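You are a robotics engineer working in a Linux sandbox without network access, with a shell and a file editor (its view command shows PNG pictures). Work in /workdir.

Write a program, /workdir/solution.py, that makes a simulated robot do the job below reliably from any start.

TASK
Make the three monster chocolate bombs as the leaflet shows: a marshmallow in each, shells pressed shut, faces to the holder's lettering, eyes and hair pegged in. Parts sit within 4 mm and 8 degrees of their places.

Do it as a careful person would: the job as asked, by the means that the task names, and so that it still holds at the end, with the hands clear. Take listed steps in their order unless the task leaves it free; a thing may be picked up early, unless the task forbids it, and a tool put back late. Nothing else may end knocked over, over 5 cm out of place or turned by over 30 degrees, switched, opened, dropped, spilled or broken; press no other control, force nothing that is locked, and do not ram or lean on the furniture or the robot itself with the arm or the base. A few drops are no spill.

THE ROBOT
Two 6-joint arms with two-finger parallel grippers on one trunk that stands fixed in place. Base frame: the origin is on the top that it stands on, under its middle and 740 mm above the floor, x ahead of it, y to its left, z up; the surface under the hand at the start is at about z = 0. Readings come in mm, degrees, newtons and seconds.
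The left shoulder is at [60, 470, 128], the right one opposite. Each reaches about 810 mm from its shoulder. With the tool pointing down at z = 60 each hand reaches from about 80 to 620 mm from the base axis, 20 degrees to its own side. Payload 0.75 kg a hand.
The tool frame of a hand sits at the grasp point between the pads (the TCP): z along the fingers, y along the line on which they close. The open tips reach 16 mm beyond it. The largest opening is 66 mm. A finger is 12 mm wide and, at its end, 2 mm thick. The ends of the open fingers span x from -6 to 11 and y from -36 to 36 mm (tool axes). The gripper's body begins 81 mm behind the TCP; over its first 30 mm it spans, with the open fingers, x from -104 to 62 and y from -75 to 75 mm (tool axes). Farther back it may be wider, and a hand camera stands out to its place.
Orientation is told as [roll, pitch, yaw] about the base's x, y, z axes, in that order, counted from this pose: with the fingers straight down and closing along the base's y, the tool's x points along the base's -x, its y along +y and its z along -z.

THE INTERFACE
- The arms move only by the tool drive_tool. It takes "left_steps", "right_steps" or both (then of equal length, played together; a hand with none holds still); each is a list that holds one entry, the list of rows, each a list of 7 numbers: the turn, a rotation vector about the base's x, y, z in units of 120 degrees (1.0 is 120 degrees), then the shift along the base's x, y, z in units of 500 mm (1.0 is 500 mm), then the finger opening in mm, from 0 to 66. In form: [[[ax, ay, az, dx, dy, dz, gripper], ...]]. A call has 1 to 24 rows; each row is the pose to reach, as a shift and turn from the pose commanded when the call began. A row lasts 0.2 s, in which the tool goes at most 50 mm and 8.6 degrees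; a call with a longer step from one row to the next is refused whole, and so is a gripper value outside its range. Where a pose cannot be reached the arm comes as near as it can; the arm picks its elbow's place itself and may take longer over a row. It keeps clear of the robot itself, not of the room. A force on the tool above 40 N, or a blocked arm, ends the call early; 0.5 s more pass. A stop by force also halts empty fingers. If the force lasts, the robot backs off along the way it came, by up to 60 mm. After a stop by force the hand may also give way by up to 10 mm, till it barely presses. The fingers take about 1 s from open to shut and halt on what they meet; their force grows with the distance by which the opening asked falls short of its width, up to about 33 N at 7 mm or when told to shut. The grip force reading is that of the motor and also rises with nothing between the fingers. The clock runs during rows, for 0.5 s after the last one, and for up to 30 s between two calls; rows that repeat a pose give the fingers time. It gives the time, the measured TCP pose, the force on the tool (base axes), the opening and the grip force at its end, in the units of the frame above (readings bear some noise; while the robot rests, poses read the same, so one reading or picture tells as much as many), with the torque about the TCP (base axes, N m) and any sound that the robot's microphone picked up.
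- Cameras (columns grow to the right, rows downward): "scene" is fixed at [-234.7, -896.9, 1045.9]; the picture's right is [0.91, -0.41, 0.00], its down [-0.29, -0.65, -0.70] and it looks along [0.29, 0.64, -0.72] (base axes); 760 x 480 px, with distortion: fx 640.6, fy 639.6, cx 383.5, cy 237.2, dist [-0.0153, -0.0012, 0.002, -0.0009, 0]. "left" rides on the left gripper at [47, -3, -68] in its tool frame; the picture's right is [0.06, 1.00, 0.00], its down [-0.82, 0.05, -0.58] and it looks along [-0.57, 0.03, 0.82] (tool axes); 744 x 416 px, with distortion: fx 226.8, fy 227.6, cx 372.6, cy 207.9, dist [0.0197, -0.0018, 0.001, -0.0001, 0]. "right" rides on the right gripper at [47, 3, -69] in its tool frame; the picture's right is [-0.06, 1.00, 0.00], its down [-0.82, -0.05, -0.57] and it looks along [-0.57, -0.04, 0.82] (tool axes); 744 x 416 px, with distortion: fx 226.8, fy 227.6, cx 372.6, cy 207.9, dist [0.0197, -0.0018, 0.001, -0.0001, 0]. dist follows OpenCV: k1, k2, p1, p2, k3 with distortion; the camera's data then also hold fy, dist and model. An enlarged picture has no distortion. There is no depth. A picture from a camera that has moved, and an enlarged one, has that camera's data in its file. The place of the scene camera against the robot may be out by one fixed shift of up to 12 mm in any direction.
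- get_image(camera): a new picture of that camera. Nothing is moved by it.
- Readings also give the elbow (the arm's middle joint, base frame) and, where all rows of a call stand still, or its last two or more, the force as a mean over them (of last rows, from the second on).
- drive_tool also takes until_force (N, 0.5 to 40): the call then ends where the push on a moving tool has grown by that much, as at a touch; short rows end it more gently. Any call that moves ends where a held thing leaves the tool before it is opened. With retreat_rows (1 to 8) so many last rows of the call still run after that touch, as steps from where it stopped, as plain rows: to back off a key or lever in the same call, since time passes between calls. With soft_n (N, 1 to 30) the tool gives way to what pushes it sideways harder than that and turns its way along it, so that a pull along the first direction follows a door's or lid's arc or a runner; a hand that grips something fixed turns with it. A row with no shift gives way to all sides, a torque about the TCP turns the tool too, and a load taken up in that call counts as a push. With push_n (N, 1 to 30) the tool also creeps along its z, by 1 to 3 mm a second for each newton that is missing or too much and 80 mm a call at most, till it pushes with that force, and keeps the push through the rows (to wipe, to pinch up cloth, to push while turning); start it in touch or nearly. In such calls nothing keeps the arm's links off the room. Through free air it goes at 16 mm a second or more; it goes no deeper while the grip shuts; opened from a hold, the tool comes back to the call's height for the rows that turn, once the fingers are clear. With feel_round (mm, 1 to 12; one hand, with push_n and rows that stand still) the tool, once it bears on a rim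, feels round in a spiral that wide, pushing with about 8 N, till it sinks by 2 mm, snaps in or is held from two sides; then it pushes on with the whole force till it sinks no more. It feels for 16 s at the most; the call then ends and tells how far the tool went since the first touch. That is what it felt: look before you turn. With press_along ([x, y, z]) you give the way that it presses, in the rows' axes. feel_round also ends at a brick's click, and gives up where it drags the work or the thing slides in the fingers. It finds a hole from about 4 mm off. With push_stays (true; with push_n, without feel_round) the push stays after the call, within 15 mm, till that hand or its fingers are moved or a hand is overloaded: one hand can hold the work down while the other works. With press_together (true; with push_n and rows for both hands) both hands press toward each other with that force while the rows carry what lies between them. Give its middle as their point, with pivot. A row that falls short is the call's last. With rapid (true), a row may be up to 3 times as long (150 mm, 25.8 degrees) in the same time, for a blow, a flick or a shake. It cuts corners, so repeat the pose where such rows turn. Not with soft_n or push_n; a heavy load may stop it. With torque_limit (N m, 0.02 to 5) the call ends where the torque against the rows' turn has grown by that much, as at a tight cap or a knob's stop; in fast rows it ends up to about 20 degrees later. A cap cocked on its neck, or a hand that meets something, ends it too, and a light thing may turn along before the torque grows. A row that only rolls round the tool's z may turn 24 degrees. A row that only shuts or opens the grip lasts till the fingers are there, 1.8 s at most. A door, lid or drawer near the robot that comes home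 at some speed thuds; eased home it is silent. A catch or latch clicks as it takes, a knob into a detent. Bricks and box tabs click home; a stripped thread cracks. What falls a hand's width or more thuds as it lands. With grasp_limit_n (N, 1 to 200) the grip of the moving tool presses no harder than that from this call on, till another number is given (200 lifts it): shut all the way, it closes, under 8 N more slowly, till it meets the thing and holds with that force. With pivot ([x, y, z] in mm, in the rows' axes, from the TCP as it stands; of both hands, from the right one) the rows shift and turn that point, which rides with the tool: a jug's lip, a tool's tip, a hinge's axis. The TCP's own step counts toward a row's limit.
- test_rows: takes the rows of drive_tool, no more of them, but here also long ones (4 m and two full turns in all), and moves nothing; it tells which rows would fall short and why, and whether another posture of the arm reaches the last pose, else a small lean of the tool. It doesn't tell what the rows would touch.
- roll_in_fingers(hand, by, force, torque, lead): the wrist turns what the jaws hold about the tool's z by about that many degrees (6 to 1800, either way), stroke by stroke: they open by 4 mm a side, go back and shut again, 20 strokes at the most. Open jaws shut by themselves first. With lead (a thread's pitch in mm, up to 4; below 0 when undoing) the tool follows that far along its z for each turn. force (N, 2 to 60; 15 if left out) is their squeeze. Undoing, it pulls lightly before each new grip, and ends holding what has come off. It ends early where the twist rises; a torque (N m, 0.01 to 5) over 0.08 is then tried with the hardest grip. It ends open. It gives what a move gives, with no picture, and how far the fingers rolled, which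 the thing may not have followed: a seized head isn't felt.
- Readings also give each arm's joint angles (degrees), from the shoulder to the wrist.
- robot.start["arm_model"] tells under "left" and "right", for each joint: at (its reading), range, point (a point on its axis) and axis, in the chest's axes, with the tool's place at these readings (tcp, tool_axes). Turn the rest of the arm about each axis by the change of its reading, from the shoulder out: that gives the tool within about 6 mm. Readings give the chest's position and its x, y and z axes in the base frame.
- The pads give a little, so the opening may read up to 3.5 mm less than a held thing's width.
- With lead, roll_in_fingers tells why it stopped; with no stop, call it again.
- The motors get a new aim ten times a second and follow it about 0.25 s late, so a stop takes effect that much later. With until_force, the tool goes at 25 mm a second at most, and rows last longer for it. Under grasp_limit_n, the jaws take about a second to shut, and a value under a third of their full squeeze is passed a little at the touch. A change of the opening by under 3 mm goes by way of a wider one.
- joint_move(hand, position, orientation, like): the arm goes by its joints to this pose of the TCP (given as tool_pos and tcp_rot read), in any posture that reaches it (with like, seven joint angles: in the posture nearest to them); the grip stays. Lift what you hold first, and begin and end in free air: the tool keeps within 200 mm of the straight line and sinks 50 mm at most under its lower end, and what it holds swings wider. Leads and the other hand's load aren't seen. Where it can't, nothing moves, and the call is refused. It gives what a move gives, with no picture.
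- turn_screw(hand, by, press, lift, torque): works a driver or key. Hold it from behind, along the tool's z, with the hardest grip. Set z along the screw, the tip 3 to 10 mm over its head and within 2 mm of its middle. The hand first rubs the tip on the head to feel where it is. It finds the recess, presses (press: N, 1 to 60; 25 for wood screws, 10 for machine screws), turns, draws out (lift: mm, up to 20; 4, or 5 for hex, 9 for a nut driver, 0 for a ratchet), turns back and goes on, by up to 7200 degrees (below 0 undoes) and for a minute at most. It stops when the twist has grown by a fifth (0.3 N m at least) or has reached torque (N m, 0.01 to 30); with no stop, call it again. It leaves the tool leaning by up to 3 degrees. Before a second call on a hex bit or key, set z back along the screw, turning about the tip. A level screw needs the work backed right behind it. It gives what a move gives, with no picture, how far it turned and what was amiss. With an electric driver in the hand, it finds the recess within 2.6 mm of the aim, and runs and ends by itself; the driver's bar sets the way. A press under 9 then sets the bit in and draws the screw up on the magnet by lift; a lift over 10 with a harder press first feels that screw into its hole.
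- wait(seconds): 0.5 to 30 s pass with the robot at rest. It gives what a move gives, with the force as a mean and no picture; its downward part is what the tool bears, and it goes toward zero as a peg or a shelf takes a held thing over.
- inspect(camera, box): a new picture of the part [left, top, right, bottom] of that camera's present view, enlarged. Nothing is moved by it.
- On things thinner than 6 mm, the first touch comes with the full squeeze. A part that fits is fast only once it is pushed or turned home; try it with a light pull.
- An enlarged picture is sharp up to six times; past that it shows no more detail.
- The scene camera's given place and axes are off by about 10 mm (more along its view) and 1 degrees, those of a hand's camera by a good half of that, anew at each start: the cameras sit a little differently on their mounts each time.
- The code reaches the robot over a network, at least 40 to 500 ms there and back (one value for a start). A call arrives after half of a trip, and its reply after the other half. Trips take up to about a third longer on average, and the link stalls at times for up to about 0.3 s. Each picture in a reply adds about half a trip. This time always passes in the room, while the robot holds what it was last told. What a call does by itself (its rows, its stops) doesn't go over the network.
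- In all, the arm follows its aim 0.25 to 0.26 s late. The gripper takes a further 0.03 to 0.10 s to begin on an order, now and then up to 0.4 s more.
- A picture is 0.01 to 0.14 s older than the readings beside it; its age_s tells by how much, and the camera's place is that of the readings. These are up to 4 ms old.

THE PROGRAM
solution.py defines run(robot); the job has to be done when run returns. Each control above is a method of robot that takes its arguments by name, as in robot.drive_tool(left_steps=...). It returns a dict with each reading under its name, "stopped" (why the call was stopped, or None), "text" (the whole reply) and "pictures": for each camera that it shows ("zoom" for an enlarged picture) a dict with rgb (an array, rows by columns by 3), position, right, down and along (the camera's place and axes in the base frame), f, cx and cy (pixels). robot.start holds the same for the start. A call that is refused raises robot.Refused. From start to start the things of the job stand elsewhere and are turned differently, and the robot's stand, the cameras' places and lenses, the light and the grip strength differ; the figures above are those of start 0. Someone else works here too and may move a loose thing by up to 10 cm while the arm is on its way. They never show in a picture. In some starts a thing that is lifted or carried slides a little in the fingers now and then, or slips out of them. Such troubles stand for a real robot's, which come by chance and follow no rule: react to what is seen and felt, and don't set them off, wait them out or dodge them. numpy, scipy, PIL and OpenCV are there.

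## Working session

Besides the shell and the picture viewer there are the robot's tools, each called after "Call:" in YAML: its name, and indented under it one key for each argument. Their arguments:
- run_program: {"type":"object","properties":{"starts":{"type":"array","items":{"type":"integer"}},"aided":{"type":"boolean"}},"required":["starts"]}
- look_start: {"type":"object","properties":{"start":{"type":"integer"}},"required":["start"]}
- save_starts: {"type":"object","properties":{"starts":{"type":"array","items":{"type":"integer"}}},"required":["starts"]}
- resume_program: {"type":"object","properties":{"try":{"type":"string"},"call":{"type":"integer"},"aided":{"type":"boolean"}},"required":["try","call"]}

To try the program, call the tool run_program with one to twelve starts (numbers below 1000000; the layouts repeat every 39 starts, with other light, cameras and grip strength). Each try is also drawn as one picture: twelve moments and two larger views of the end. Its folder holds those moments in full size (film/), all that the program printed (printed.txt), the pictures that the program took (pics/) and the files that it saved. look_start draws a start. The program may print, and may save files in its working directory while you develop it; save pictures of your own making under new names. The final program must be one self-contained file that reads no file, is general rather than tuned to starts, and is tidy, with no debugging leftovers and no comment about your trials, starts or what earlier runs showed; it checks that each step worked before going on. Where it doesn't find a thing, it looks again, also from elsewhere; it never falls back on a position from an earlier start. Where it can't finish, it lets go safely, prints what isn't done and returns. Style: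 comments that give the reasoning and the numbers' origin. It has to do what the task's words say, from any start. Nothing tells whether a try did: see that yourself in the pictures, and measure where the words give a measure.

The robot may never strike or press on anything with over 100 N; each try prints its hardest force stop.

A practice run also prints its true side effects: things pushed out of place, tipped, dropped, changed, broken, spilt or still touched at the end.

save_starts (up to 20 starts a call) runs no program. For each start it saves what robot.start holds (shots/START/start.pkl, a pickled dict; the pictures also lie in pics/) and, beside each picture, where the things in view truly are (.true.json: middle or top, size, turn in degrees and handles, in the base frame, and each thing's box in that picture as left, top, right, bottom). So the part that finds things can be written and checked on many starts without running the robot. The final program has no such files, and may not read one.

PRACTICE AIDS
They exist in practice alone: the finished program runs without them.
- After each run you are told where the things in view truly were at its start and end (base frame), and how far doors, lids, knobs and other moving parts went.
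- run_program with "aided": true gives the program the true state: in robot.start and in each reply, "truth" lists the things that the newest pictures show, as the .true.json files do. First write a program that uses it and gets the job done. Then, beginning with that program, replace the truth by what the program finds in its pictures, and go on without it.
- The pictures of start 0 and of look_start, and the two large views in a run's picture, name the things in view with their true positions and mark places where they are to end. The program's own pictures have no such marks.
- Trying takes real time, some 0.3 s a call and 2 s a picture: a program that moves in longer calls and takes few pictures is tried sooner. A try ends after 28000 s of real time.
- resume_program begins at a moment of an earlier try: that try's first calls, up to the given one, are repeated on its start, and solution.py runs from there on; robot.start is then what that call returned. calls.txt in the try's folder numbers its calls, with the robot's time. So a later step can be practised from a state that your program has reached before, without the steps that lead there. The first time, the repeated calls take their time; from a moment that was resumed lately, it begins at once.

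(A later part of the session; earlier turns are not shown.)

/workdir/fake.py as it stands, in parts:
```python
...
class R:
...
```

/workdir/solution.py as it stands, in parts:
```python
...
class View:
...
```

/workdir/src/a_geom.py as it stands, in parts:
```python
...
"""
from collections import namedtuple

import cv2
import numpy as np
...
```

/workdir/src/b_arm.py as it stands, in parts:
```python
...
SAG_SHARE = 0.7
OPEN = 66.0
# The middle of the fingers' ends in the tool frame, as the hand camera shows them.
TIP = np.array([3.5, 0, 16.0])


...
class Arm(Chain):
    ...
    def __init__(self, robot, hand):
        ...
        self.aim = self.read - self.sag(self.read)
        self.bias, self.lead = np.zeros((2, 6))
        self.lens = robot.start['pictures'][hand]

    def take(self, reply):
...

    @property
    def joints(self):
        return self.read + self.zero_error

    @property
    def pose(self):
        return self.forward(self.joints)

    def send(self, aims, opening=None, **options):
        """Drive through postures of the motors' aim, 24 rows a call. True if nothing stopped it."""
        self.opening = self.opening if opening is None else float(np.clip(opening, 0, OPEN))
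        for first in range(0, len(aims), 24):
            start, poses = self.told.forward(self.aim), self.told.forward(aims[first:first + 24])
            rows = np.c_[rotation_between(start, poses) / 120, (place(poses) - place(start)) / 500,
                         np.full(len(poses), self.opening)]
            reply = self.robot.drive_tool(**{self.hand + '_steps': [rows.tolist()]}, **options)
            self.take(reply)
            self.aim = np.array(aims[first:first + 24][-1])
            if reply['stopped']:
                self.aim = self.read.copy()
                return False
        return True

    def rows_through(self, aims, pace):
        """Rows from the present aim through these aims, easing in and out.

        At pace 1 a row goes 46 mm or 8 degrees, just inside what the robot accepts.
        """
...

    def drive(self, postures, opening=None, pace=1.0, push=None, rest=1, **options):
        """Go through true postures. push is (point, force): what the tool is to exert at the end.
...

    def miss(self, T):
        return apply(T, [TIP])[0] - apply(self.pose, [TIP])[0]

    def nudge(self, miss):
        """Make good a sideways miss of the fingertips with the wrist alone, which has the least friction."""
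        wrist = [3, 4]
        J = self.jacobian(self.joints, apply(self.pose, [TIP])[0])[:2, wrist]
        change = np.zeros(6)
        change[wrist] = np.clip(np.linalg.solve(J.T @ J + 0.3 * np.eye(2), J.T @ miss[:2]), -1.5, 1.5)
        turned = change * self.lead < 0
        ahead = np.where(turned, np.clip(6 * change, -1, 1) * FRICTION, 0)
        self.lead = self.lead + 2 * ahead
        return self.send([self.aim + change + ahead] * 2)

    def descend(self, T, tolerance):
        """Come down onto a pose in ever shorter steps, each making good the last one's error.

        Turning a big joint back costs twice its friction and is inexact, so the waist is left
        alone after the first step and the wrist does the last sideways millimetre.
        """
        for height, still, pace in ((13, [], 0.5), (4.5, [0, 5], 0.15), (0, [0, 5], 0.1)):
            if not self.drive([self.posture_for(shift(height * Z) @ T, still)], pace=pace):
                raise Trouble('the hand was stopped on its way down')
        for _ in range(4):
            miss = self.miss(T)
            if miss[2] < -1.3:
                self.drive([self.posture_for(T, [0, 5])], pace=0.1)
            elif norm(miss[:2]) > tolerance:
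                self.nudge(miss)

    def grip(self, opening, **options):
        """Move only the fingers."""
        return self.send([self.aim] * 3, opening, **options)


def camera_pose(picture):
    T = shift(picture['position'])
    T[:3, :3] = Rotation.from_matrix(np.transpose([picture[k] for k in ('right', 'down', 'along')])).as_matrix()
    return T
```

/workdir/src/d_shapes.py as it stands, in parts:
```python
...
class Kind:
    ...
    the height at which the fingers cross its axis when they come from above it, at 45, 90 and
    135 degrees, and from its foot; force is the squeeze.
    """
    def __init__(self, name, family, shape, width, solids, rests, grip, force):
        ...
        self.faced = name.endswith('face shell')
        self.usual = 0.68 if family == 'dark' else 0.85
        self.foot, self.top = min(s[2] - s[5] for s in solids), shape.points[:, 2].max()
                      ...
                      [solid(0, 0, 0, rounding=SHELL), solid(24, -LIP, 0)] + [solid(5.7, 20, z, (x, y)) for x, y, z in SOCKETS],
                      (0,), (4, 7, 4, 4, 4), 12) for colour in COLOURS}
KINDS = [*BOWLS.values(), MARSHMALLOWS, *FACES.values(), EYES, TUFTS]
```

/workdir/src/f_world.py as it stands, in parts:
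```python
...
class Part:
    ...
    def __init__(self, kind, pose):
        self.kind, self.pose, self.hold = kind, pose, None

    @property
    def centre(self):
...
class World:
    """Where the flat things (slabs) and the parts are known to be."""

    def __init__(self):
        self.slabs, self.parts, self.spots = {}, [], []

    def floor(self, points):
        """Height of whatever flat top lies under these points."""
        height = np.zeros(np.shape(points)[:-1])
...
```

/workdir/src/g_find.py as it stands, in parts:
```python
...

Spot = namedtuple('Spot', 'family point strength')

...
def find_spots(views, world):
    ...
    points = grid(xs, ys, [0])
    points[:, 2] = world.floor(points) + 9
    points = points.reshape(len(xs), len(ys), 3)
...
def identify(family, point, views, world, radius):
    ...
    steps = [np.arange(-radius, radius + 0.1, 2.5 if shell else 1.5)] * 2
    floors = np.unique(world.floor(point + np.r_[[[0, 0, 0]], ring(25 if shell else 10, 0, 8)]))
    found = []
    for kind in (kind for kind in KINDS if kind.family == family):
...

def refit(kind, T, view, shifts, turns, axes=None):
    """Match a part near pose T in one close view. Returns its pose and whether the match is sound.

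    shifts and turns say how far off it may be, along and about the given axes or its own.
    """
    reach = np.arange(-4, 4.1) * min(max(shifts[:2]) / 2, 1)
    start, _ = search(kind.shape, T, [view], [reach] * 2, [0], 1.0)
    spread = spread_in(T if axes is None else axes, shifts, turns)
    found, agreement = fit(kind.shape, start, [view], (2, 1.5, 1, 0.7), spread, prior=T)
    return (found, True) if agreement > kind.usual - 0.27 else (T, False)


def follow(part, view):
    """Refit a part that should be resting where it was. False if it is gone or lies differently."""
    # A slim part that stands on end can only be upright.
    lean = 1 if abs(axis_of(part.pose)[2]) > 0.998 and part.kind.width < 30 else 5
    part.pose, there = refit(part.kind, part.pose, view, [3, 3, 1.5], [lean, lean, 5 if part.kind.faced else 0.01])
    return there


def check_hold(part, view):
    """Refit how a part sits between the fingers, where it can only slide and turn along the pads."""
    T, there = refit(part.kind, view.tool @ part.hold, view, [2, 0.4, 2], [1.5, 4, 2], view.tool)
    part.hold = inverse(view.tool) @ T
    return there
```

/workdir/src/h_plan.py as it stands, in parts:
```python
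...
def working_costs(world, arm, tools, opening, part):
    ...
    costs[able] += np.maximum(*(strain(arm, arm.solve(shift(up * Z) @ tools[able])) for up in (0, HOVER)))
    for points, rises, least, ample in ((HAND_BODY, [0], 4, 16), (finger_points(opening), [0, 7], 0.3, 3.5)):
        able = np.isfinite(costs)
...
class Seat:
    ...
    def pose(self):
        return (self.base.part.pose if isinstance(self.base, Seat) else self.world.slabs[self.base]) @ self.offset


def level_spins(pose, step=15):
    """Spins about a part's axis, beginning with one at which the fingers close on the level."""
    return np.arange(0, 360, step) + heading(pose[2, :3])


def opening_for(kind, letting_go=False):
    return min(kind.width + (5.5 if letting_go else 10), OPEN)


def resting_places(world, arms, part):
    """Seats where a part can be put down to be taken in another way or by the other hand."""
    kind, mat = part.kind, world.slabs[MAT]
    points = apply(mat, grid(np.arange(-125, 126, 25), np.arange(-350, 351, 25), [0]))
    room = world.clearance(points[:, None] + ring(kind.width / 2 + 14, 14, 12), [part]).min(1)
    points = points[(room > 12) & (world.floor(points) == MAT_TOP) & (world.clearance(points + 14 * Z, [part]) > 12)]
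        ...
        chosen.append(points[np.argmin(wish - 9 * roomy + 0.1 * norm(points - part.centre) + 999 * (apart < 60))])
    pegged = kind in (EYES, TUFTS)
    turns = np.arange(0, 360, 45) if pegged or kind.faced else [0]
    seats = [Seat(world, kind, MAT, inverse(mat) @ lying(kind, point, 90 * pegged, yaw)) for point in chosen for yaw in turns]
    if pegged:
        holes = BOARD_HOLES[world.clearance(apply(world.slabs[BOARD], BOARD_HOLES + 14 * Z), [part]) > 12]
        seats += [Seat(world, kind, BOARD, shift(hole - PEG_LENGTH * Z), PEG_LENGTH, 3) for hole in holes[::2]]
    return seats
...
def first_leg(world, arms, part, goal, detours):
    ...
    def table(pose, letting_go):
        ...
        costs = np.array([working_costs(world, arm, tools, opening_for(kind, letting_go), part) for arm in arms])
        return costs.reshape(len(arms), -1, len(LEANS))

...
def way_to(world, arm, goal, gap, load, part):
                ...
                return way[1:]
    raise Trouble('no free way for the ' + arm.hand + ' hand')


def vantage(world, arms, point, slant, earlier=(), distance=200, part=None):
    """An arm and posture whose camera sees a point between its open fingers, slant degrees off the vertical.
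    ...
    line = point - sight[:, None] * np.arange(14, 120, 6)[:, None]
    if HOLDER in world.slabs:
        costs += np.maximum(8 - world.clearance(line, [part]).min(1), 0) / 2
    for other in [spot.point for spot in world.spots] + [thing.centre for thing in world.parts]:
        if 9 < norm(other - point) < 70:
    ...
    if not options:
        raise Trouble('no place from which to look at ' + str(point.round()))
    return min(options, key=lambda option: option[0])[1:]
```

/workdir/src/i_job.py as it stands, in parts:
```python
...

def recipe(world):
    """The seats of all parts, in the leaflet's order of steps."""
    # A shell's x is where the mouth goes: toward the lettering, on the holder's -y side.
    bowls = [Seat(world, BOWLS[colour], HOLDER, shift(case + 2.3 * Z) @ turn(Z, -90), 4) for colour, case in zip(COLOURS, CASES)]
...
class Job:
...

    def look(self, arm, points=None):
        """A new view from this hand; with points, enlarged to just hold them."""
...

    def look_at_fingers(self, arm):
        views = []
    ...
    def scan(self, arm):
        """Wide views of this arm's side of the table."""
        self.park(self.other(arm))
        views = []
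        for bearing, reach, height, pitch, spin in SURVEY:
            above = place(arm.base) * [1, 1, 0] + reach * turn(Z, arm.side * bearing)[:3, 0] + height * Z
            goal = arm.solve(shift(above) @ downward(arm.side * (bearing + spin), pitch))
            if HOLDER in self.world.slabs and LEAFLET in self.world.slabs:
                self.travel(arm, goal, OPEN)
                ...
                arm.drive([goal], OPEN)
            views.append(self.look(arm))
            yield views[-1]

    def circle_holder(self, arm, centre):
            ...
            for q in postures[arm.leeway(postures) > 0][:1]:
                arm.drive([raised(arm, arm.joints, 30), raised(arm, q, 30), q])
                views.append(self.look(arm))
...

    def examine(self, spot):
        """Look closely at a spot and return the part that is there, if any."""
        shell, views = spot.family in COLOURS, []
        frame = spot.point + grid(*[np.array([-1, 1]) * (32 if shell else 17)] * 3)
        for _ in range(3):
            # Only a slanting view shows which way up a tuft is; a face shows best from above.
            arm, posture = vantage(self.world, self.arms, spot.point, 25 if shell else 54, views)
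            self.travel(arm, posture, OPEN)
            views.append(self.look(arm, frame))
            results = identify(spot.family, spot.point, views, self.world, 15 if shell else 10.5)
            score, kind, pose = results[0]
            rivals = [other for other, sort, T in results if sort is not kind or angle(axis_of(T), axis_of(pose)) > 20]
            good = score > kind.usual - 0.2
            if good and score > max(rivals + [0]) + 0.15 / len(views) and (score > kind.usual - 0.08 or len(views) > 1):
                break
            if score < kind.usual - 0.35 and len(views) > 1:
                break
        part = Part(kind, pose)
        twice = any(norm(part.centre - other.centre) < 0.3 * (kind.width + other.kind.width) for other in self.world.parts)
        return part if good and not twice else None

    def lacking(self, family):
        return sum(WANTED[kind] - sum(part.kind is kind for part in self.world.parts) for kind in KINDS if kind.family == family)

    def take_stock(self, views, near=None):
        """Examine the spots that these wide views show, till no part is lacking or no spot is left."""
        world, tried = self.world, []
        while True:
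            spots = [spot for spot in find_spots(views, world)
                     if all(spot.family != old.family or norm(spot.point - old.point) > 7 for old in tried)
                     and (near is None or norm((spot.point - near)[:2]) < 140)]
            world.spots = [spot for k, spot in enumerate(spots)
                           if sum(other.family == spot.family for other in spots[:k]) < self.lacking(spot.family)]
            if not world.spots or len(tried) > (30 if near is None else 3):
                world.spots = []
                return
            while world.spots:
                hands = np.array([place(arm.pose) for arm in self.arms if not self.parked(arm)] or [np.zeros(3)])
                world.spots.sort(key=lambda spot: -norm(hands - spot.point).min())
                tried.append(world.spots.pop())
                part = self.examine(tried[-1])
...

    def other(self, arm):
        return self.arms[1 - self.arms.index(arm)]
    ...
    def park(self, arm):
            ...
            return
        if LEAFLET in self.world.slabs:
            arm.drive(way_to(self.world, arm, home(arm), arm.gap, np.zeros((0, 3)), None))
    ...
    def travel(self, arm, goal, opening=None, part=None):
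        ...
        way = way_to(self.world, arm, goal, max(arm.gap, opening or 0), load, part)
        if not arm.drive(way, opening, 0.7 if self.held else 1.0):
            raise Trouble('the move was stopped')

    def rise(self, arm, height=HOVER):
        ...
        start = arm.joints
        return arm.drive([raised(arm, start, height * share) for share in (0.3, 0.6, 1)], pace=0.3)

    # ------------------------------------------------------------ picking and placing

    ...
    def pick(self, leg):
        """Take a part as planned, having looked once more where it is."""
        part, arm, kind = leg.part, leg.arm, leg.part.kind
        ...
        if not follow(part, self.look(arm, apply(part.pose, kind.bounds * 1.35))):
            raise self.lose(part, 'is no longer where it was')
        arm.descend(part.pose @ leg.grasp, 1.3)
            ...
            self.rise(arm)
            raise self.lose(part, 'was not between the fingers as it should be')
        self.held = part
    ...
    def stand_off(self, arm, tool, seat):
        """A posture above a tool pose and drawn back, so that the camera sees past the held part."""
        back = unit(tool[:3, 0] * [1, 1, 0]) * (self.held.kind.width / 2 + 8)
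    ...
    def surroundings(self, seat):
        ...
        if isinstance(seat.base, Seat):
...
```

```bash
cd /workdir; cp -r src src_016; python3 - <<'E'
from ed import *
B='src/b_arm.py'
sub(B,'''OPEN = 66.0
''','''OPEN = 66.0
# Friction alone shows as up to 4 N in the upward force of a free descent; this much is a touch.
TOUCH = 6.0
''')
sub(B,'''        self.bias, self.lead = np.zeros((2, 6))
''','''        self.bias, self.lead = np.zeros((2, 6))
        self.snapped = False
''')
between(B,'    def send(self','    def rows_through','''    @property
    def tip(self):
        return apply(self.pose, [TIP])[0]

    @property
    def touching(self):
        return self.force[2] > TOUCH

    def send(self, aims, opening=None, **options):
        """Drive through postures of the motors' aim, 24 rows a call, and listen for a snap."""
        self.opening = self.opening if opening is None else float(np.clip(opening, 0, OPEN))
        for first in range(0, len(aims), 24):
            start, poses = self.told.forward(self.aim), self.told.forward(aims[first:first + 24])
            rows = np.c_[rotation_between(start, poses) / 120, (place(poses) - place(start)) / 500,
                         np.full(len(poses), self.opening)]
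            try:
                reply = self.robot.drive_tool(**{self.hand + '_steps': [rows.tolist()]}, **options)
            except self.robot.Refused as refusal:
                raise Trouble(f'a move was refused: {refusal}') from refusal
            self.take(reply)
            self.snapped |= any(line.startswith('heard') and 'snap' in line for line in reply['text'].splitlines())
            # After a stop the robot takes the measured pose as its aim.
            self.aim = self.read.copy() if reply['stopped'] else np.array(aims[first:first + 24][-1])
            if reply['stopped']:
                raise Trouble(reply['stopped'])

''')
between(B,'    def drive(self','    def miss(self','''    def drive(self, postures, opening=None, pace=1.0, push=None):
        """Go through true postures. push is the force with which the fingertips are to bear down.

        Each joint is aimed ahead by its sag and by its friction in the direction it is to go.
        What is left over after a free move is learnt as a bias for the next one.
        """
        before, aims = self.read, []
        lead = np.clip(self.aim - self.read + self.sag(self.read) - self.bias, -FRICTION, FRICTION)
        for q in np.array(postures) - self.zero_error:
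            travel = q - before
            lead = np.clip(lead + 12 * FRICTION * travel, -FRICTION, FRICTION)
            aims.append(q - self.sag(q) + lead + self.bias)
            before = q
        if push:
            aims[-1] = aims[-1] + self.give(postures[-1], self.tip, -push * Z)
        rows, self.lead = self.rows_through(aims, pace), lead
        self.send(np.r_[rows, np.tile(rows[-1], (1 if push is None else 2, 1))], opening)
        if push is None and not self.touching:
            lag = self.aim - self.read + self.sag(self.read) - self.bias
            expected = np.where(abs(travel) > 0.2, lead, np.clip(lag, -FRICTION, FRICTION))
            self.bias = np.clip(self.bias + 0.75 * (lag - expected), -4, 4)

    def reach(self, T):
        q = self.solve(T)
        if self.leeway(q) < -4:
            raise Trouble(f"a place is out of the {self.hand} arm's reach")
        return q

    def posture_near(self, T):
        """The posture for a tool pose close by, sparing the joints that move least exactly.

        Waist and roll make no short moves, and shoulder and elbow no short ones back. The other
        joints make up for them at the fingertips, at the price of a slight turn.
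        """
        q = self.reach(T)
        back = (q - self.joints) * self.lead < 0
        still = (abs(q - self.joints) < 0.8) & [True, back[1], back[2], False, False, True]
        J = self.jacobian(q, apply(T, [TIP])[0]) * np.array([1, 1, 1, 0.3, 0.3, 0.3])[:, None]
        change = np.where(still, self.joints - q, 0)
        change[~still] = np.linalg.lstsq(J[:, ~still], -J @ change, rcond=None)[0]
        return q + change

''')
between(B,'    def miss(self','def camera_pose','''    def miss(self, T):
        return apply(T, [TIP])[0] - self.tip

    def above(self, T):
        return -self.miss(T)[2]

    def nudge(self, miss):
        """Make good a sideways miss of the fingertips with the wrist alone, which has the least friction."""
        wrist = [3, 4]
        J = self.jacobian(self.joints, self.tip)[:2, wrist]
        change = np.zeros(6)
        change[wrist] = np.clip(np.linalg.solve(J.T @ J + 0.3 * np.eye(2), J.T @ miss[:2]), -1.5, 1.5)
        turned = change * self.lead < 0
        ahead = np.where(turned, np.clip(6 * change, -1, 1) * FRICTION, 0)
        self.lead = self.lead + 2 * ahead
        self.send([self.aim + change + ahead] * 2)

    def descend(self, T, tolerance):
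        """Come down onto a pose in ever shorter steps, each making good the last one's error.

        The first step ends straight down, so that all joints have taken up their friction in
        the right sense. A touch ends the descent.
        """
        self.drive([self.reach(shift(height * Z) @ T) for height in (25, 12.5)], pace=0.45)
        for height in (4.5, 0, 0):
            if not self.touching and self.above(T) > height + 1.3:
                self.drive([self.posture_near(shift(height * Z) @ T)], pace=0.12)
        for _ in range(4):
            if not self.touching and norm(self.miss(T)[:2]) > tolerance:
                self.nudge(self.miss(T))
        self.ease()

    def bear_down(self, T, force):
        """Go down to a pose and up to 5 mm past it, till the hand bears with this force or a snap is heard."""
        push, self.snapped = 0, False
        for _ in range(12):
            height = self.above(T)
            if self.force[2] > force or push > force + 9 or height < -5 or self.snapped:
                break
            self.drive([self.posture_near(shift((height - np.clip(height, 0, 4)) * Z) @ T)], pace=0.1, push=push)
            push += 3 * (height - self.above(T) < 1.5)
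        self.ease()

    def ease(self):
        """Stop pressing on whatever the hand touches."""
        if self.touching:
            self.drive([self.joints], pace=0.2, push=0)

    def grip(self, opening, **options):
        """Move only the fingers."""
        self.send([self.aim] * 3, opening, **options)


''')

sub('src/d_shapes.py',"self.usual = 0.68 if family == 'dark' else 0.85","self.pegged = shape in (EYE, TUFT)\n        self.usual = 0.7 if shape is TUFT else 0.78 if self.faced else 0.85")
sub('src/d_shapes.py',"135 degrees, and from its foot; force is the squeeze.","135 degrees, and from its foot; force is the squeeze. usual is the share of its edges that\n    agree in a sound match.")
sub('src/d_shapes.py',"(4, 7, 4, 4, 4), 12)","(4.3, 7, 4, 4, 4), 12)")

F='src/f_world.py'
sub(F,"self.kind, self.pose, self.hold = kind, pose, None\n","self.kind, self.pose, self.hold = kind, pose, None\n        self.shut = False\n")
sub(F,'''    """Where the flat things (slabs) and the parts are known to be."""

    def __init__(self):
        self.slabs, self.parts, self.spots = {}, [], []''','''    """Where the flat things (slabs) and the parts are known to be.

    spots are places yet to be examined; mishaps are tool poses at which something went wrong.
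    """

    def __init__(self):
        self.slabs, self.parts, self.spots, self.mishaps = {}, [], [], []''')

G='src/g_find.py'
sub(G,"Spot = namedtuple('Spot', 'family point strength')","# A spot's point lies this high above whatever the part rests on.\nSPOT_HEIGHT = 9.0\nSpot = namedtuple('Spot', 'family point strength')")
sub(G,"world.floor(points) + 9","world.floor(points) + SPOT_HEIGHT")
sub(G,'''    floors = np.unique(world.floor(point + np.r_[[[0, 0, 0]], ring(25 if shell else 10, 0, 8)]))
''','''    floors = list(np.unique(world.floor(point + np.r_[[[0, 0, 0]], ring(25 if shell else 10, 0, 8)])))
    # It may also sit in a bottom shell, or with its peg in a hole of the board.
    floors += [point[2] - SPOT_HEIGHT] * int(point[2] - SPOT_HEIGHT > floors[-1] + 4)
    floors += [floors[-1] - PEG_LENGTH] * int(not shell and floors[-1] == world.slabs[BOARD][2, 3])
''')
between(G,'def refit(',None,'''def refit(kind, T, view, shifts, turns, axes=None):
    """Match a part near pose T in one close view. Returns its pose and how well it agrees.

    shifts and turns say how far off it may be, along and about the given axes or its own.
    """
    reach = np.arange(-4, 4.1) * min(max(shifts[:2]) / 2, 1)
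    start, _ = search(kind.shape, T, [view], [reach] * 2, np.arange(-2, 3) * turns[2] if kind.faced else [0], 1.0)
    spread = spread_in(T if axes is None else axes, shifts, turns)
    return fit(kind.shape, start, [view], (2, 1.5, 1, 0.7), spread, prior=T)


def sound(kind, agreement):
    return agreement > kind.usual - 0.27


def follow(part, view):
    """Refit a part that should be resting where it was. False if it is gone or lies differently."""
    # A slim part that stands on end can only be upright.
    lean = 1 if abs(axis_of(part.pose)[2]) > 0.998 and part.kind.width < 30 else 5
    T, agreement = refit(part.kind, part.pose, view, [3, 3, 1.5], [lean, lean, 5 if part.kind.faced else 0.01])
    if sound(part.kind, agreement):
        part.pose = T
    return sound(part.kind, agreement)


def check_hold(part, view):
    """Refit how a part sits between the fingers, where it can only slide and turn along the pads."""
    def match(slide, pitch):
        moved = shift(TIP + slide * Z) @ turn(Y, pitch) @ shift(-TIP) @ part.hold
        return refit(part.kind, view.tool @ moved, view, [2, 0.4, 2], [1.5, 4, 2], view.tool)

    T, agreement = match(0, 0)
    if agreement < part.kind.usual - 0.12:
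        # A poor match may mean that it has slid; that is believed only if it matches clearly better.
        slid, better = max((match(*change) for change in grid([0, 4], np.arange(-20, 21, 10))), key=lambda result: result[1])
        T, agreement = (slid, better) if better > agreement + 0.1 else (T, agreement)
    if sound(part.kind, agreement):
        part.hold = inverse(view.tool) @ T
    return sound(part.kind, agreement)


def covered(seat, view):
    """Whether a peg's head hides its socket: there the picture lacks the colour of the dome."""
    face = seat.base.part
    tint = TINTS[face.kind.family]
    skin = apply(face.pose, lathe((21, 17.5), (25, 11.5), count=24))
    skin = skin[view.sees(skin) & (angle(skin - place(face.pose), place(view.pose) - skin) < 70)]
    if len(skin) < 5:
        return False
    head = view.values(tint, apply(seat.pose, lathe((3.5, PEG_LENGTH + 2), (4.5, PEG_LENGTH + 2), count=16)))
    # The fingers are grey, so they show what the tint of a colourless thing is in this light.
    grey = np.median(view.channel(tint)[view.clear < view.filled]) if (view.clear < view.filled).any() else 0
    return np.median(head) - grey < 0.55 * (np.median(view.values(tint, skin)) - grey)
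''')

H='src/h_plan.py'
sub(H,'''    for points, rises, least, ample in''','''    for T in world.mishaps:
        costs += 2 * (norm(place(tools) - place(T)) < 12) * (angle(tools[:, :3, 0], T[:3, 0]) < 25)
    for points, rises, least, ample in''')
sub(H,'''@ self.offset

''','''@ self.offset

    def holds(self, part):
        """Whether a part sits here as it should, with a margin on the task's 4 mm and 8 degrees."""
        off = place(part.pose) - place(self.pose)
        # A marshmallow is the same either way up; shells are centred by what they sit in.
        if part.kind is MARSHMALLOWS:
            return norm((part.centre - place(self.pose))[:2]) < 2.5 and abs(axis_of(part.pose)[2]) > 0.996
        return norm(off[:2]) < 4 and abs(off[2]) < 4.5 and angle(axis_of(part.pose), Z) < 6

    def take(self, part):
        """Count a part as seated. A round one takes the seat's axes, for what is built on it."""
        if not part.kind.faced:
            part.pose = shift((part.centre - place(self.pose)) * [1, 1, 0]) @ self.pose
        self.part = part

''')
sub(H,'''    pegged = kind in (EYES, TUFTS)
    turns = np.arange(0, 360, 45) if pegged or kind.faced else [0]
    seats = [Seat(world, kind, MAT, inverse(mat) @ lying(kind, point, 90 * pegged, yaw)) for point in chosen for yaw in turns]
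    if pegged:''','''    turns = np.arange(0, 360, 45) if kind.pegged or kind.faced else [0]
    seats = [Seat(world, kind, MAT, inverse(mat) @ lying(kind, point, 90 * kind.pegged, yaw)) for point in chosen for yaw in turns]
    if kind.pegged:''')
sub(H,"PEG_LENGTH, 3) for hole","PEG_LENGTH, TOUCH) for hole")
sub(H,'''        return costs.reshape(len(arms)''','''        # A flat line of sight confuses a seat's height with its place.
        sight = angle(apply(tools, [place(arms[0].mount)])[:, 0] - place(tools), Z)
        costs += letting_go * (np.maximum(sight - 38, 0) / 22) ** 2
        return costs.reshape(len(arms)''')
sub(H,"earlier=(), distance=200, part=None):","earlier=(), distance=200):")
sub(H,'''    if HOLDER in world.slabs:
        costs += np.maximum(8 - world.clearance(line, [part]).min(1), 0) / 2
''','''    costs += np.maximum(8 - world.clearance(line).min(1), 0) / 2
''')
sub(H,"raise Trouble('no free way for the ' + arm.hand + ' hand')","raise Trouble(f'there is no free way for the {arm.hand} hand')")
sub(H,"raise Trouble('no place from which to look at ' + str(point.round()))","raise Trouble(f'there is no place from which to look at {point.round()}')")

s=open('src/i_job.py').read()
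look=s[s.index('    def look(self'):s.index('    def examine(self')]
move=s[s.index('    def other(self'):s.index('    # ------------------------------------------------------------ picking')]
head=s[:s.index('def recipe')].replace('the job','looking round')
move=move.replace('''        if not arm.drive(way, opening, 0.7 if self.held else 1.0):
            raise Trouble('the move was stopped')
''','''        arm.drive(way, opening, 0.7 if self.held else 1.0)
''').replace('return arm.drive([raised','arm.drive([raised')
look=look.replace('''        """Wide views of this arm's side of the table."""
        self.park(self.other(arm))
        views = []
        for bearing, reach, height, pitch, spin in SURVEY:
''','''        """Wide views of this arm's side of the table, from somewhat other places in each round."""
        self.park(self.other(arm))
        for bearing, reach, height, pitch, spin in np.array(SURVEY) - [9 * (self.rounds % 3), 0, 0, 0, 0]:
''').replace("if HOLDER in self.world.slabs and LEAFLET in self.world.slabs:","if LEAFLET in self.world.slabs:").replace('''            views.append(self.look(arm))
            yield views[-1]
''','''            yield self.look(arm)
''').replace('''    def look_at_fingers''','''    def look_from(self, point, slant, earlier, points=None, distance=200):
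        """Take a free hand to where it sees a point well, and look."""
        arm, posture = vantage(self.world, self.arms, point, slant, earlier, distance)
        self.travel(arm, posture, OPEN)
        return self.look(arm, points)

    def look_at_fingers''')
open('src/i_scout.py','w').write(head+'''class Scout:
    """Moves the hands about and keeps the knowledge of the room up to date."""

    def __init__(self, robot):
        self.robot, self.world = robot, World()
        self.arms = [Arm(robot, 'left'), Arm(robot, 'right')]
        self.held, self.rounds = None, 0

'''+move+look+'''    def examine(self, spot):
        """Look closely at a spot, and note the part that is there, if any."""
        shell, views = spot.family in COLOURS, []
        frame = spot.point + grid(*[np.array([-1, 1]) * (32 if shell else 17)] * 3)
        for _ in range(3):
            # Only a slanting view shows which way up a tuft is; a face shows best from above.
            views.append(self.look_from(spot.point, 25 if shell else 54, views, frame))
            results = identify(spot.family, spot.point, views, self.world, 15 if shell else 10.5)
            score, kind, pose = results[0]
            rivals = [other for other, sort, T in results if sort is not kind or angle(axis_of(T), axis_of(pose)) > 20]
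            good = score > kind.usual - 0.2
            if good and score > max(rivals + [0]) + 0.15 / len(views) and (score > kind.usual - 0.08 or len(views) > 1):
                break
            if score < kind.usual - 0.35 and len(views) > 1:
                break
        part = Part(kind, pose)
        known = any(other.kind.family == kind.family and other.kind.faced == kind.faced
                    and norm(part.centre - other.centre) < 0.3 * (kind.width + other.kind.width) for other in self.world.parts)
        if good and not known:
            self.world.parts.append(part)

    def lacking(self, family):
        return sum(max(WANTED[kind] - sum(part.kind is kind for part in self.world.parts), 0)
                   for kind in KINDS if kind.family == family)

    def take_stock(self, views, near=None):
        """Examine the spots that these wide views show, till no part is lacking or no spot is left."""
        world, tried = self.world, []
        while len(tried) < (30 if near is None else 4):
            spots = [spot for spot in find_spots(views, world)
                     if all(spot.family != old.family or norm(spot.point - old.point) > 7 for old in tried)
                     and (near is None or norm((spot.point - near)[:2]) < 150)]
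            world.spots = [spot for k, spot in enumerate(spots)
                           if sum(other.family == spot.family for other in spots[:k]) < self.lacking(spot.family)]
            if not world.spots:
                return
            while world.spots:
                hands = np.array([place(arm.pose) for arm in self.arms if not self.parked(arm)] or [np.zeros(3)])
                world.spots.sort(key=lambda spot: -norm(hands - spot.point).min())
                tried.append(world.spots.pop())
                with suppress(Trouble):
                    self.examine(tried[-1])

    def views_round(self, point):
        """Wide views of a point's surroundings from three sides."""
        views = []
        for _ in range(3):
            views.append(self.look_from(point, 20, views, distance=270))
        return views

    def search_all(self):
        self.rounds += 1
        self.take_stock([view for arm in self.arms for view in self.scan(arm)])

    def find_slab(self, shape):
        """Look for a slab that someone may have moved. Returns how it has moved."""
        old = self.world.slabs[shape]
        views = self.views_round(place(old))
        T, _ = search(shape, old, views, [np.arange(-112, 113, 8)] * 2, np.arange(-40, 41, 5), 6)
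        T, _ = search(shape, T, views, [np.arange(-8, 9, 2)] * 2, np.arange(-4, 5), 2.5)
        T, agreement = fit(shape, T, views, (4, 2.5, 1.5), np.array([9, 9, 0.01, 0.001, 0.001, 4]), slack=1)
        if agreement < 0.4:
            return np.eye(4)
        self.world.slabs[shape] = shift([*T[:2, 3], old[2, 3]]) @ turn(Z, heading(T[:3, 0]))
        return self.world.slabs[shape] @ inverse(old)
''')
sub('src/a_geom.py','from collections import namedtuple\n','from collections import namedtuple\nfrom contextlib import suppress\n')
E
rm src/i_job.py
cat > src/j_job.py <<'E'


# ---------------------------------------------------------------- the job

# The shells snap shut at 5 to 10 N; the press is repeated harder if that is not heard.
PRESSES = (12, 17, 22)
# Where a peg is tried next if it meets no hole, along and across the camera's line of sight.
PECKS = np.array([[0, 0], [0, 0], [1.7, 0], [-1.7, 0], [0, 1.5], [0, -1.5]])


def recipe(world):
    """The seats of all parts, in the leaflet's order of steps."""
    # A shell's x is where the mouth goes: toward the lettering, on the holder's -y side.
    bowls = [Seat(world, BOWLS[colour], HOLDER, shift(case + 2.3 * Z) @ turn(Z, -90), 4) for colour, case in zip(COLOURS, CASES)]
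    fillings = [Seat(world, MARSHMALLOWS, bowl, shift(9 * Z)) for bowl in bowls]
    faces = [Seat(world, FACES[colour], bowl, shift(BOWL_HEIGHT * Z), LIP, 8) for colour, bowl in zip(COLOURS, bowls)]
    pegs = [Seat(world, kind, face, shift(socket - PEG_LENGTH * Z), PEG_LENGTH, TOUCH)
            for kind, sockets in ((EYES, SOCKETS[:2]), (TUFTS, SOCKETS[2:])) for face in faces for socket in sockets]
    return bowls + fillings + faces + pegs


class Job(Scout):
    """Fills the seats one by one.

    A step that fails raises Trouble and leaves notes for recover(): leads are places where a
    lost part may be, and doubted is a base that did not look as expected.
    """

    def __init__(self, robot):
        super().__init__(robot)
        self.seats, self.leads = recipe(self.world), []
        self.taken_at = self.doubted = self.vouched = None
        self.upset = False

    def loose(self, kind):
        return [part for part in self.world.parts if part.kind is kind and all(part is not seat.part for seat in self.seats)]

    def seats_on(self, base):
        return [seat for seat in self.seats if seat.base is base]

    def lose(self, part, why, foot=None):
        """Forget a part that is not where it should be, and note where to look for it."""
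        point = part.centre
        point[2] = SPOT_HEIGHT + (self.world.floor(point[None])[0] if foot is None else foot)
        self.leads.append(Spot(part.kind.family, point, 1))
        self.world.parts.remove(part)
        self.held = None
        return Trouble(f'the {part.kind.name} {why}')

    # ------------------------------------------------------------ checking

    def match(self, base, view, lean=1.5):
        """Refit a slab, or the shell in a seat with the parts on it masked. False if it is not there."""
        if not isinstance(base, Seat):
            slabs = self.world.slabs
            T, agreement = fit(base, slabs[base], [view], (3, 2, 1.5, 1), np.array([2, 2, 0.3, 0.01, 0.01, 0.2]))
            if agreement > 0.5:
                slabs[base] = shift([*T[:2, 3], slabs[base][2, 3]]) @ turn(Z, heading(T[:3, 0]))
            return agreement > 0.5
        shell, clear = base.part, view.clear.copy()
        filled = [seat for seat in self.seats_on(base) if seat.part]
        for seat in filled:
            view.hide(apply(seat.part.pose, seat.kind.shape.points), 1)
        upright = tipped_to(shift((base.pose[2, 3] - shell.pose[2, 3]) * Z) @ shell.pose, Z)
        T, agreement = refit(shell.kind, upright, view, [2, 2, 1], [lean, lean, 4] if shell.kind.faced else [0.5, 0.5, 0.01])
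        view.clear = clear
        if sound(shell.kind, agreement):
            for seat in filled:
                seat.part.pose = T @ inverse(shell.pose) @ seat.part.pose
            shell.pose = T
        return sound(shell.kind, agreement)

    def recheck(self, seat):
        """Look with free hands at a seated shell, and see which pegs a face really has."""
        shell, views = seat.part, []
        top = apply(shell.pose, [(shell.kind.top + 12) * Z])[0]
        for _ in range(3):
            views.append(self.look_from(top, 12, views, apply(shell.pose, shell.kind.bounds * [1.1, 1.1, 1.5]), 160))
            if self.match(seat, views[-1], 4):
                break
        else:
            return False
        for socket in self.seats_on(seat) * shell.kind.faced:
            if socket.part and not covered(socket, views[-1]):
                self.lose(socket.part, 'has come out')
                socket.part = None
            elif not socket.part and covered(socket, views[-1]):
                self.world.parts.append(Part(socket.kind, socket.pose))
                socket.take(self.world.parts[-1])
        return True

    def settle_doubt(self, base):
        """Find out what has become of a slab or a seated shell; the holder may have been moved."""
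        if base is BOARD:
            self.find_slab(BOARD)
        elif base is HOLDER or not self.recheck(base):
            move = self.find_slab(HOLDER)
            for seat in self.seats:
                if seat.part:
                    seat.part.pose = move @ seat.part.pose
            if base is not HOLDER and not self.recheck(base) and not any(seat.part for seat in self.seats_on(base)):
                part, base.part = base.part, None
                raise self.lose(part, 'has left its place', base.pose[2, 3] + base.kind.foot)
        self.vouched = base

    # ------------------------------------------------------------ picking

    def plan(self, goal):
        """The cheapest first leg for any loose part that suits this seat; detours only where they pay."""
        parts = self.loose(goal.kind)
        leg = min((first_leg(self.world, self.arms, part, goal, False) for part in parts), key=lambda leg: leg.cost)
        for part in sorted(parts, key=lambda part: part is not leg.part):
            if leg.cost > (8 if part is leg.part else 99):
                leg = first_leg(self.world, self.arms, part, goal, True)
        if not np.isfinite(leg.cost):
            raise self.lose(parts[0], 'cannot be taken as it seems to lie')
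        return leg

    def grasp(self, arm, part, tool):
        """Come down on a part and close the fingers. False if they do not hold its width."""
        arm.descend(tool, 1.3)
        if arm.above(tool) < 5:
            arm.grip(0, grasp_limit_n=part.kind.force)
        part.hold = inverse(arm.pose) @ part.pose
        part.hold[1, 3] -= apply(part.hold, [part.kind.middle])[0, 1]
        if self.holding(arm, part):
            return True
        arm.grip(opening_for(part.kind))
        return False

    @staticmethod
    def holding(arm, part):
        """The pads give, so the gap reads up to 3.5 mm less than the width."""
        return -5.5 < arm.gap - part.kind.width < 2

    def pick(self, leg):
        """Take a part as planned, having looked once more where it is."""
        part, arm, kind = leg.part, leg.arm, leg.part.kind
        foot = apply(part.pose, kind.shape.points)[:, 2].min()
        self.world.mishaps.append(part.pose @ leg.grasp)
        self.travel(arm, arm.reach(shift(HOVER * Z) @ part.pose @ leg.grasp), opening_for(kind), part)
        if not follow(part, self.look(arm, apply(part.pose, kind.bounds * 1.35))):
            raise self.lose(part, 'is no longer where it was', foot)
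        if not self.grasp(arm, part, part.pose @ leg.grasp):
            raise self.lose(part, 'was not between the fingers as it should be', foot)
        self.held, self.taken_at = part, arm.pose
        self.rise(arm)

    def put_back(self):
        """Return the held part to where it came from, to be looked at anew; unless it has fallen."""
        part, arm = self.held, next(arm for arm in self.arms if not self.parked(self.other(arm)) < self.parked(arm))
        arm.grip(0)
        if not self.holding(arm, part):
            part.pose = arm.pose @ part.hold
            self.lose(part, 'has slipped')
            return
        self.rise(arm, 15)
        self.travel(arm, arm.reach(shift(HOVER * Z) @ self.taken_at), part=part)
        arm.descend(self.taken_at, 2)
        arm.grip(opening_for(part.kind))
        self.lose(part, 'was put back', apply(part.pose, part.kind.shape.points)[:, 2].min())

    # ------------------------------------------------------------ placing

    def cheapest(self, arm, tools, opening, part, degrees=100):
        """The least awkward of these tool poses; turning the hand by so many degrees costs 1."""
        costs = working_costs(self.world, arm, tools, opening, part) + norm(rotation_between(arm.pose, tools)) / degrees
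        if not np.isfinite(costs.min()):
            raise Trouble(f'the hand finds no room for its work on the {part.kind.name}')
        return tools[costs.argmin()]

    def tool_for(self, arm, seat, degrees):
        """A tool pose that puts the held part on its seat; a round part may take any spin."""
        part, spins = self.held, np.zeros(1)
        if not part.kind.faced:
            spins = level_spins(seat.pose, 7.5) + 90 - heading(part.hold[1, :3])
        target = seat.pose @ turn(Z, spins)
        if part.kind is MARSHMALLOWS and axis_of(arm.pose @ part.hold)[2] < -0.5:
            target = target @ shift(2 * part.kind.middle) @ turn(Y, 180)
        return self.cheapest(arm, target @ inverse(part.hold), opening_for(part.kind, True), part, degrees)

    def stand_off(self, arm, tool, seat):
        """A posture above a tool pose and drawn back, so that the camera sees past the held part."""
        back = unit(tool[:3, 0] * [1, 1, 0]) * (self.held.kind.width / 2 + 10)
        tools = shift((HOVER + seat.entry - 6) * Z - np.array([1, 0.5, 0])[:, None] * back) @ tool
        points = np.r_[HAND_BODY, finger_points(arm.gap), apply(self.held.hold, self.held.kind.bounds)]
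        able = (arm.leeway(arm.solve(tools)) > 0) & (self.world.clearance(apply(tools, points), [self.held]).min(1) > 5)
        return arm.reach(tools[np.argmax(able) if able.any() else -1])

    def surroundings(self, seat):
        """Points that a picture should hold to show a seat and what it belongs to."""
        if isinstance(seat.base, Seat):
            return apply(seat.base.part.pose, seat.base.kind.bounds * 1.1)
        return apply(seat.pose, ring(20 if seat.base is MAT else 65, 0, 12))

    def line_up(self, arm, seat):
        """Bring the held part near a seat, look how it is held and where the seat is; returns the tool's goal."""
        part = self.held
        for _ in range(2):
            tool = self.tool_for(arm, seat, 100)
            self.travel(arm, self.stand_off(arm, tool, seat), part=part)
            view = self.look(arm, np.r_[apply(arm.pose @ part.hold, part.kind.bounds * 1.2), self.surroundings(seat)])
            if not self.holding(arm, part) or not check_hold(part, view):
                raise Trouble(f'the {part.kind.name} is not in the fingers as it was')
            view.hide(apply(view.tool @ part.hold, part.kind.shape.points), 1)
            if seat.base is not MAT and not self.match(seat.base, view) and seat.base is not self.vouched:
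                self.doubted = seat.base
                self.world.mishaps.append(tool)
                raise Trouble(f'the place for the {part.kind.name} is not as it was')
            tool = self.tool_for(arm, seat, 8)
            # What the camera has measured holds only for nearly the same posture.
            if norm(rotation_between(arm.pose, tool)) < 12:
                break
        return tool

    def lead_in(self, arm, seat):
        """Lower the held part into its seat. If it lands on the rim, lift it, look and try again."""
        for peck in PECKS[:None if seat.kind.pegged else 3]:
            tool = self.line_up(arm, seat)
            tool = shift(unit(tool[:3, :2].T * [1, 1, 0]).T @ peck) @ tool
            if seat.force:
                arm.descend(shift((seat.entry + 2) * Z) @ tool, 0.7)
                arm.bear_down(tool, seat.force)
                self.held.shut = arm.snapped and seat.kind.faced
            else:
                arm.descend(tool, 1.0)
            if self.held.shut or arm.above(tool) < 4.2:
                return
            self.rise(arm)
        self.world.mishaps.append(tool)
        self.doubted = None if seat.base is MAT else seat.base
        raise Trouble(f'the {seat.kind.name} does not go in')

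    def put(self, arm, seat):
        """Set the held part on a seat, let go, and look whether it has stayed there."""
        part, kind = self.held, self.held.kind
        self.lead_in(arm, seat)
        arm.grip(opening_for(kind, True))
        self.held, part.pose = None, seat.pose
        self.rise(arm)
        view = self.look(arm, np.r_[apply(part.pose, kind.bounds * 1.35), self.surroundings(seat)])
        if kind.pegged and isinstance(seat.base, Seat):
            if not covered(seat, view):
                self.doubted = seat.base
                raise self.lose(part, 'did not stay in its socket')
        elif not follow(part, view) and not part.shut:
            raise self.lose(part, 'did not stay as it was put', apply(part.pose, kind.shape.points)[:, 2].min())
        if kind is MARSHMALLOWS and isinstance(seat.base, Seat):
            view.hide(apply(part.pose, kind.shape.points), 1)
            self.match(seat.base, view)

    def working_arm(self, tools, opening, part):
        """The arm and the tool pose, out of these, that suit best."""
        costs = [working_costs(self.world, arm, tools, opening, part).min() + self.parked(arm) for arm in self.arms]
        arm = self.arms[np.argmin(costs)]
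        return arm, self.cheapest(arm, tools, opening, part)

    def press_shut(self, face):
        """Press on a face's crown with the closed fingertips till the shells are heard to snap."""
        for force in PRESSES:
            if face.shut:
                break
            turns = downward(*grid(np.arange(0, 360, 15), np.arange(-30, 31, 10)).T)
            arm, tool = self.working_arm(shift(place(face.pose) + (SHELL + 0.5) * Z) @ turns @ shift(-TIP), 2, face)
            self.travel(arm, arm.reach(shift(HOVER * Z) @ tool), 2)
            before = place(face.pose)
            if not follow(face, self.look(arm, apply(face.pose, face.kind.bounds * 1.2))):
                self.world.mishaps.append(tool)
                continue
            tool = shift(place(face.pose) - before) @ tool
            arm.descend(shift(3 * Z) @ tool, 1.0)
            arm.bear_down(tool, force)
            face.shut = arm.snapped
            self.rise(arm)
        return face.shut

    def straighten(self, seat):
        """Turn a finished bomb in its case till it faces the lettering; the pegs tend to turn it."""
        face = seat.part
        for _ in range(5):
            if not self.recheck(seat):
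                self.settle_doubt(seat)
            target = seat.base.pose @ seat.offset
            off, turns = (place(face.pose) - place(target)) * [1, 1, 0], rotation_between(target, face.pose)
            if abs(turns[2]) < 3 and norm(turns[:2]) < 5.5 and norm(off) < 3.5:
                return True
            arm, tool = self.working_arm(face.pose @ grasps(face.kind, np.arange(0, 360, 15)), OPEN, face)
            grasp = inverse(face.pose) @ tool
            self.travel(arm, arm.reach(shift(HOVER * Z) @ tool), OPEN)
            self.match(seat, self.look(arm, apply(face.pose, face.kind.bounds * 1.3)), 4)
            if self.grasp(arm, face, face.pose @ grasp):
                # It is barely lifted, so that it cannot fall.
                spot = place(face.pose) - off * (norm(off) > 2.5) + Z
                arm.drive([arm.reach(shift(spot - place(target)) @ target @ inverse(face.hold))], pace=0.15, push=0)
                move = arm.pose @ face.hold @ inverse(face.pose)
                arm.grip(OPEN)
                for part in [face] + [socket.part for socket in self.seats_on(seat) if socket.part]:
                    part.pose = move @ part.pose
            self.rise(arm)
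        return False

    # ------------------------------------------------------------ the course of the work

    def recover(self):
        """After any trouble: free the hand, take it clear, and look for whatever is in doubt."""
        if self.held:
            self.put_back()
        for arm in self.arms:
            if self.upset and not self.parked(arm):
                self.rise(arm)
        self.upset = False
        if self.doubted:
            base, self.doubted = self.doubted, None
            self.settle_doubt(base)
        while self.leads:
            lead = self.leads.pop()
            if self.lacking(lead.family):
                self.examine(lead)
            if self.lacking(lead.family):
                self.take_stock(self.views_round(lead.point), lead.point)

    def advance(self, goal):
        """One step toward filling a seat: accept a part that sits there, look for one, or move one."""
        parts = self.loose(goal.kind)
        there = next((part for part in parts if part.shut or goal.holds(part)), None)
        if there and (not goal.kind.faced or self.press_shut(there)):
            goal.take(there)
            self.vouched = None
        elif parts:
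            leg = self.plan(goal)
            self.pick(leg)
            self.put(leg.arm, leg.seat)
            self.world.mishaps.pop()
        else:
            # One of the loose parts may have been taken for something else, so start afresh.
            for kind in KINDS:
                if kind.family == goal.kind.family and self.rounds:
                    self.world.parts = [part for part in self.world.parts if part not in self.loose(kind)]
            self.search_all()

    def ready(self, seat):
        """Whether the earlier steps on this seat's bomb are done."""
        if not isinstance(seat.base, Seat):
            return True
        return bool(seat.base.part) and (not seat.kind.faced or bool(self.seats_on(seat.base)[0].part))

    def attempt(self, step, *arguments):
        """Do a step with free hands and fresh knowledge; report any trouble and leave it to the next."""
        try:
            self.recover()
            return step(*arguments)
        except Trouble as trouble:
            print('Trouble:', trouble)
            self.upset = True

    def build(self):
        """Fill all seats in order, then true up the bombs. Returns what is left undone."""
        faces, crooked = [seat for seat in self.seats if seat.kind.faced], []
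        for _ in range(3):
            for seat in self.seats:
                for _ in range(12):
                    if not seat.part and self.ready(seat) and (self.rounds < 5 or self.leads or self.loose(seat.kind)):
                        self.attempt(lambda goal: goal.part or not self.ready(goal) or self.advance(goal), seat)
            crooked = [seat for seat in faces if seat.part and not self.attempt(self.straighten, seat)]
            if all(seat.part for seat in self.seats) and not crooked:
                break
        return ([f'a {seat.kind.name} is not in place' for seat in self.seats if not seat.part]
                + [f'the {seat.kind.name} is not seen to sit straight' for seat in crooked])

    def leave(self):
        """Let go of anything still held, and fold both arms away."""
        self.leads, self.doubted = [], None
        with suppress(Trouble):
            if self.held:
                self.put_back()
        for arm in self.arms:
            with suppress(Trouble):
                if self.held and not self.parked(arm):
                    arm.descend(shift((place(self.taken_at) - place(arm.pose))[2] * Z) @ arm.pose, 9)
                    arm.grip(OPEN)
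                self.park(arm)


def run(robot):
    job = Job(robot)
    undone = ['the holder was not found, so nothing is built']
    for job.rounds in range(3):
        views = job.attempt(job.calibrate)
        if views:
            job.attempt(job.take_stock, views)
            undone = job.build()
            break
    job.leave()
    print('Not done: ' + '; '.join(undone) if undone else 'All three bombs are made.')
E
./mk.sh final; python3 -m pyflakes solution.py 2>/dev/null | head
```

```text
1969 solution.py
```

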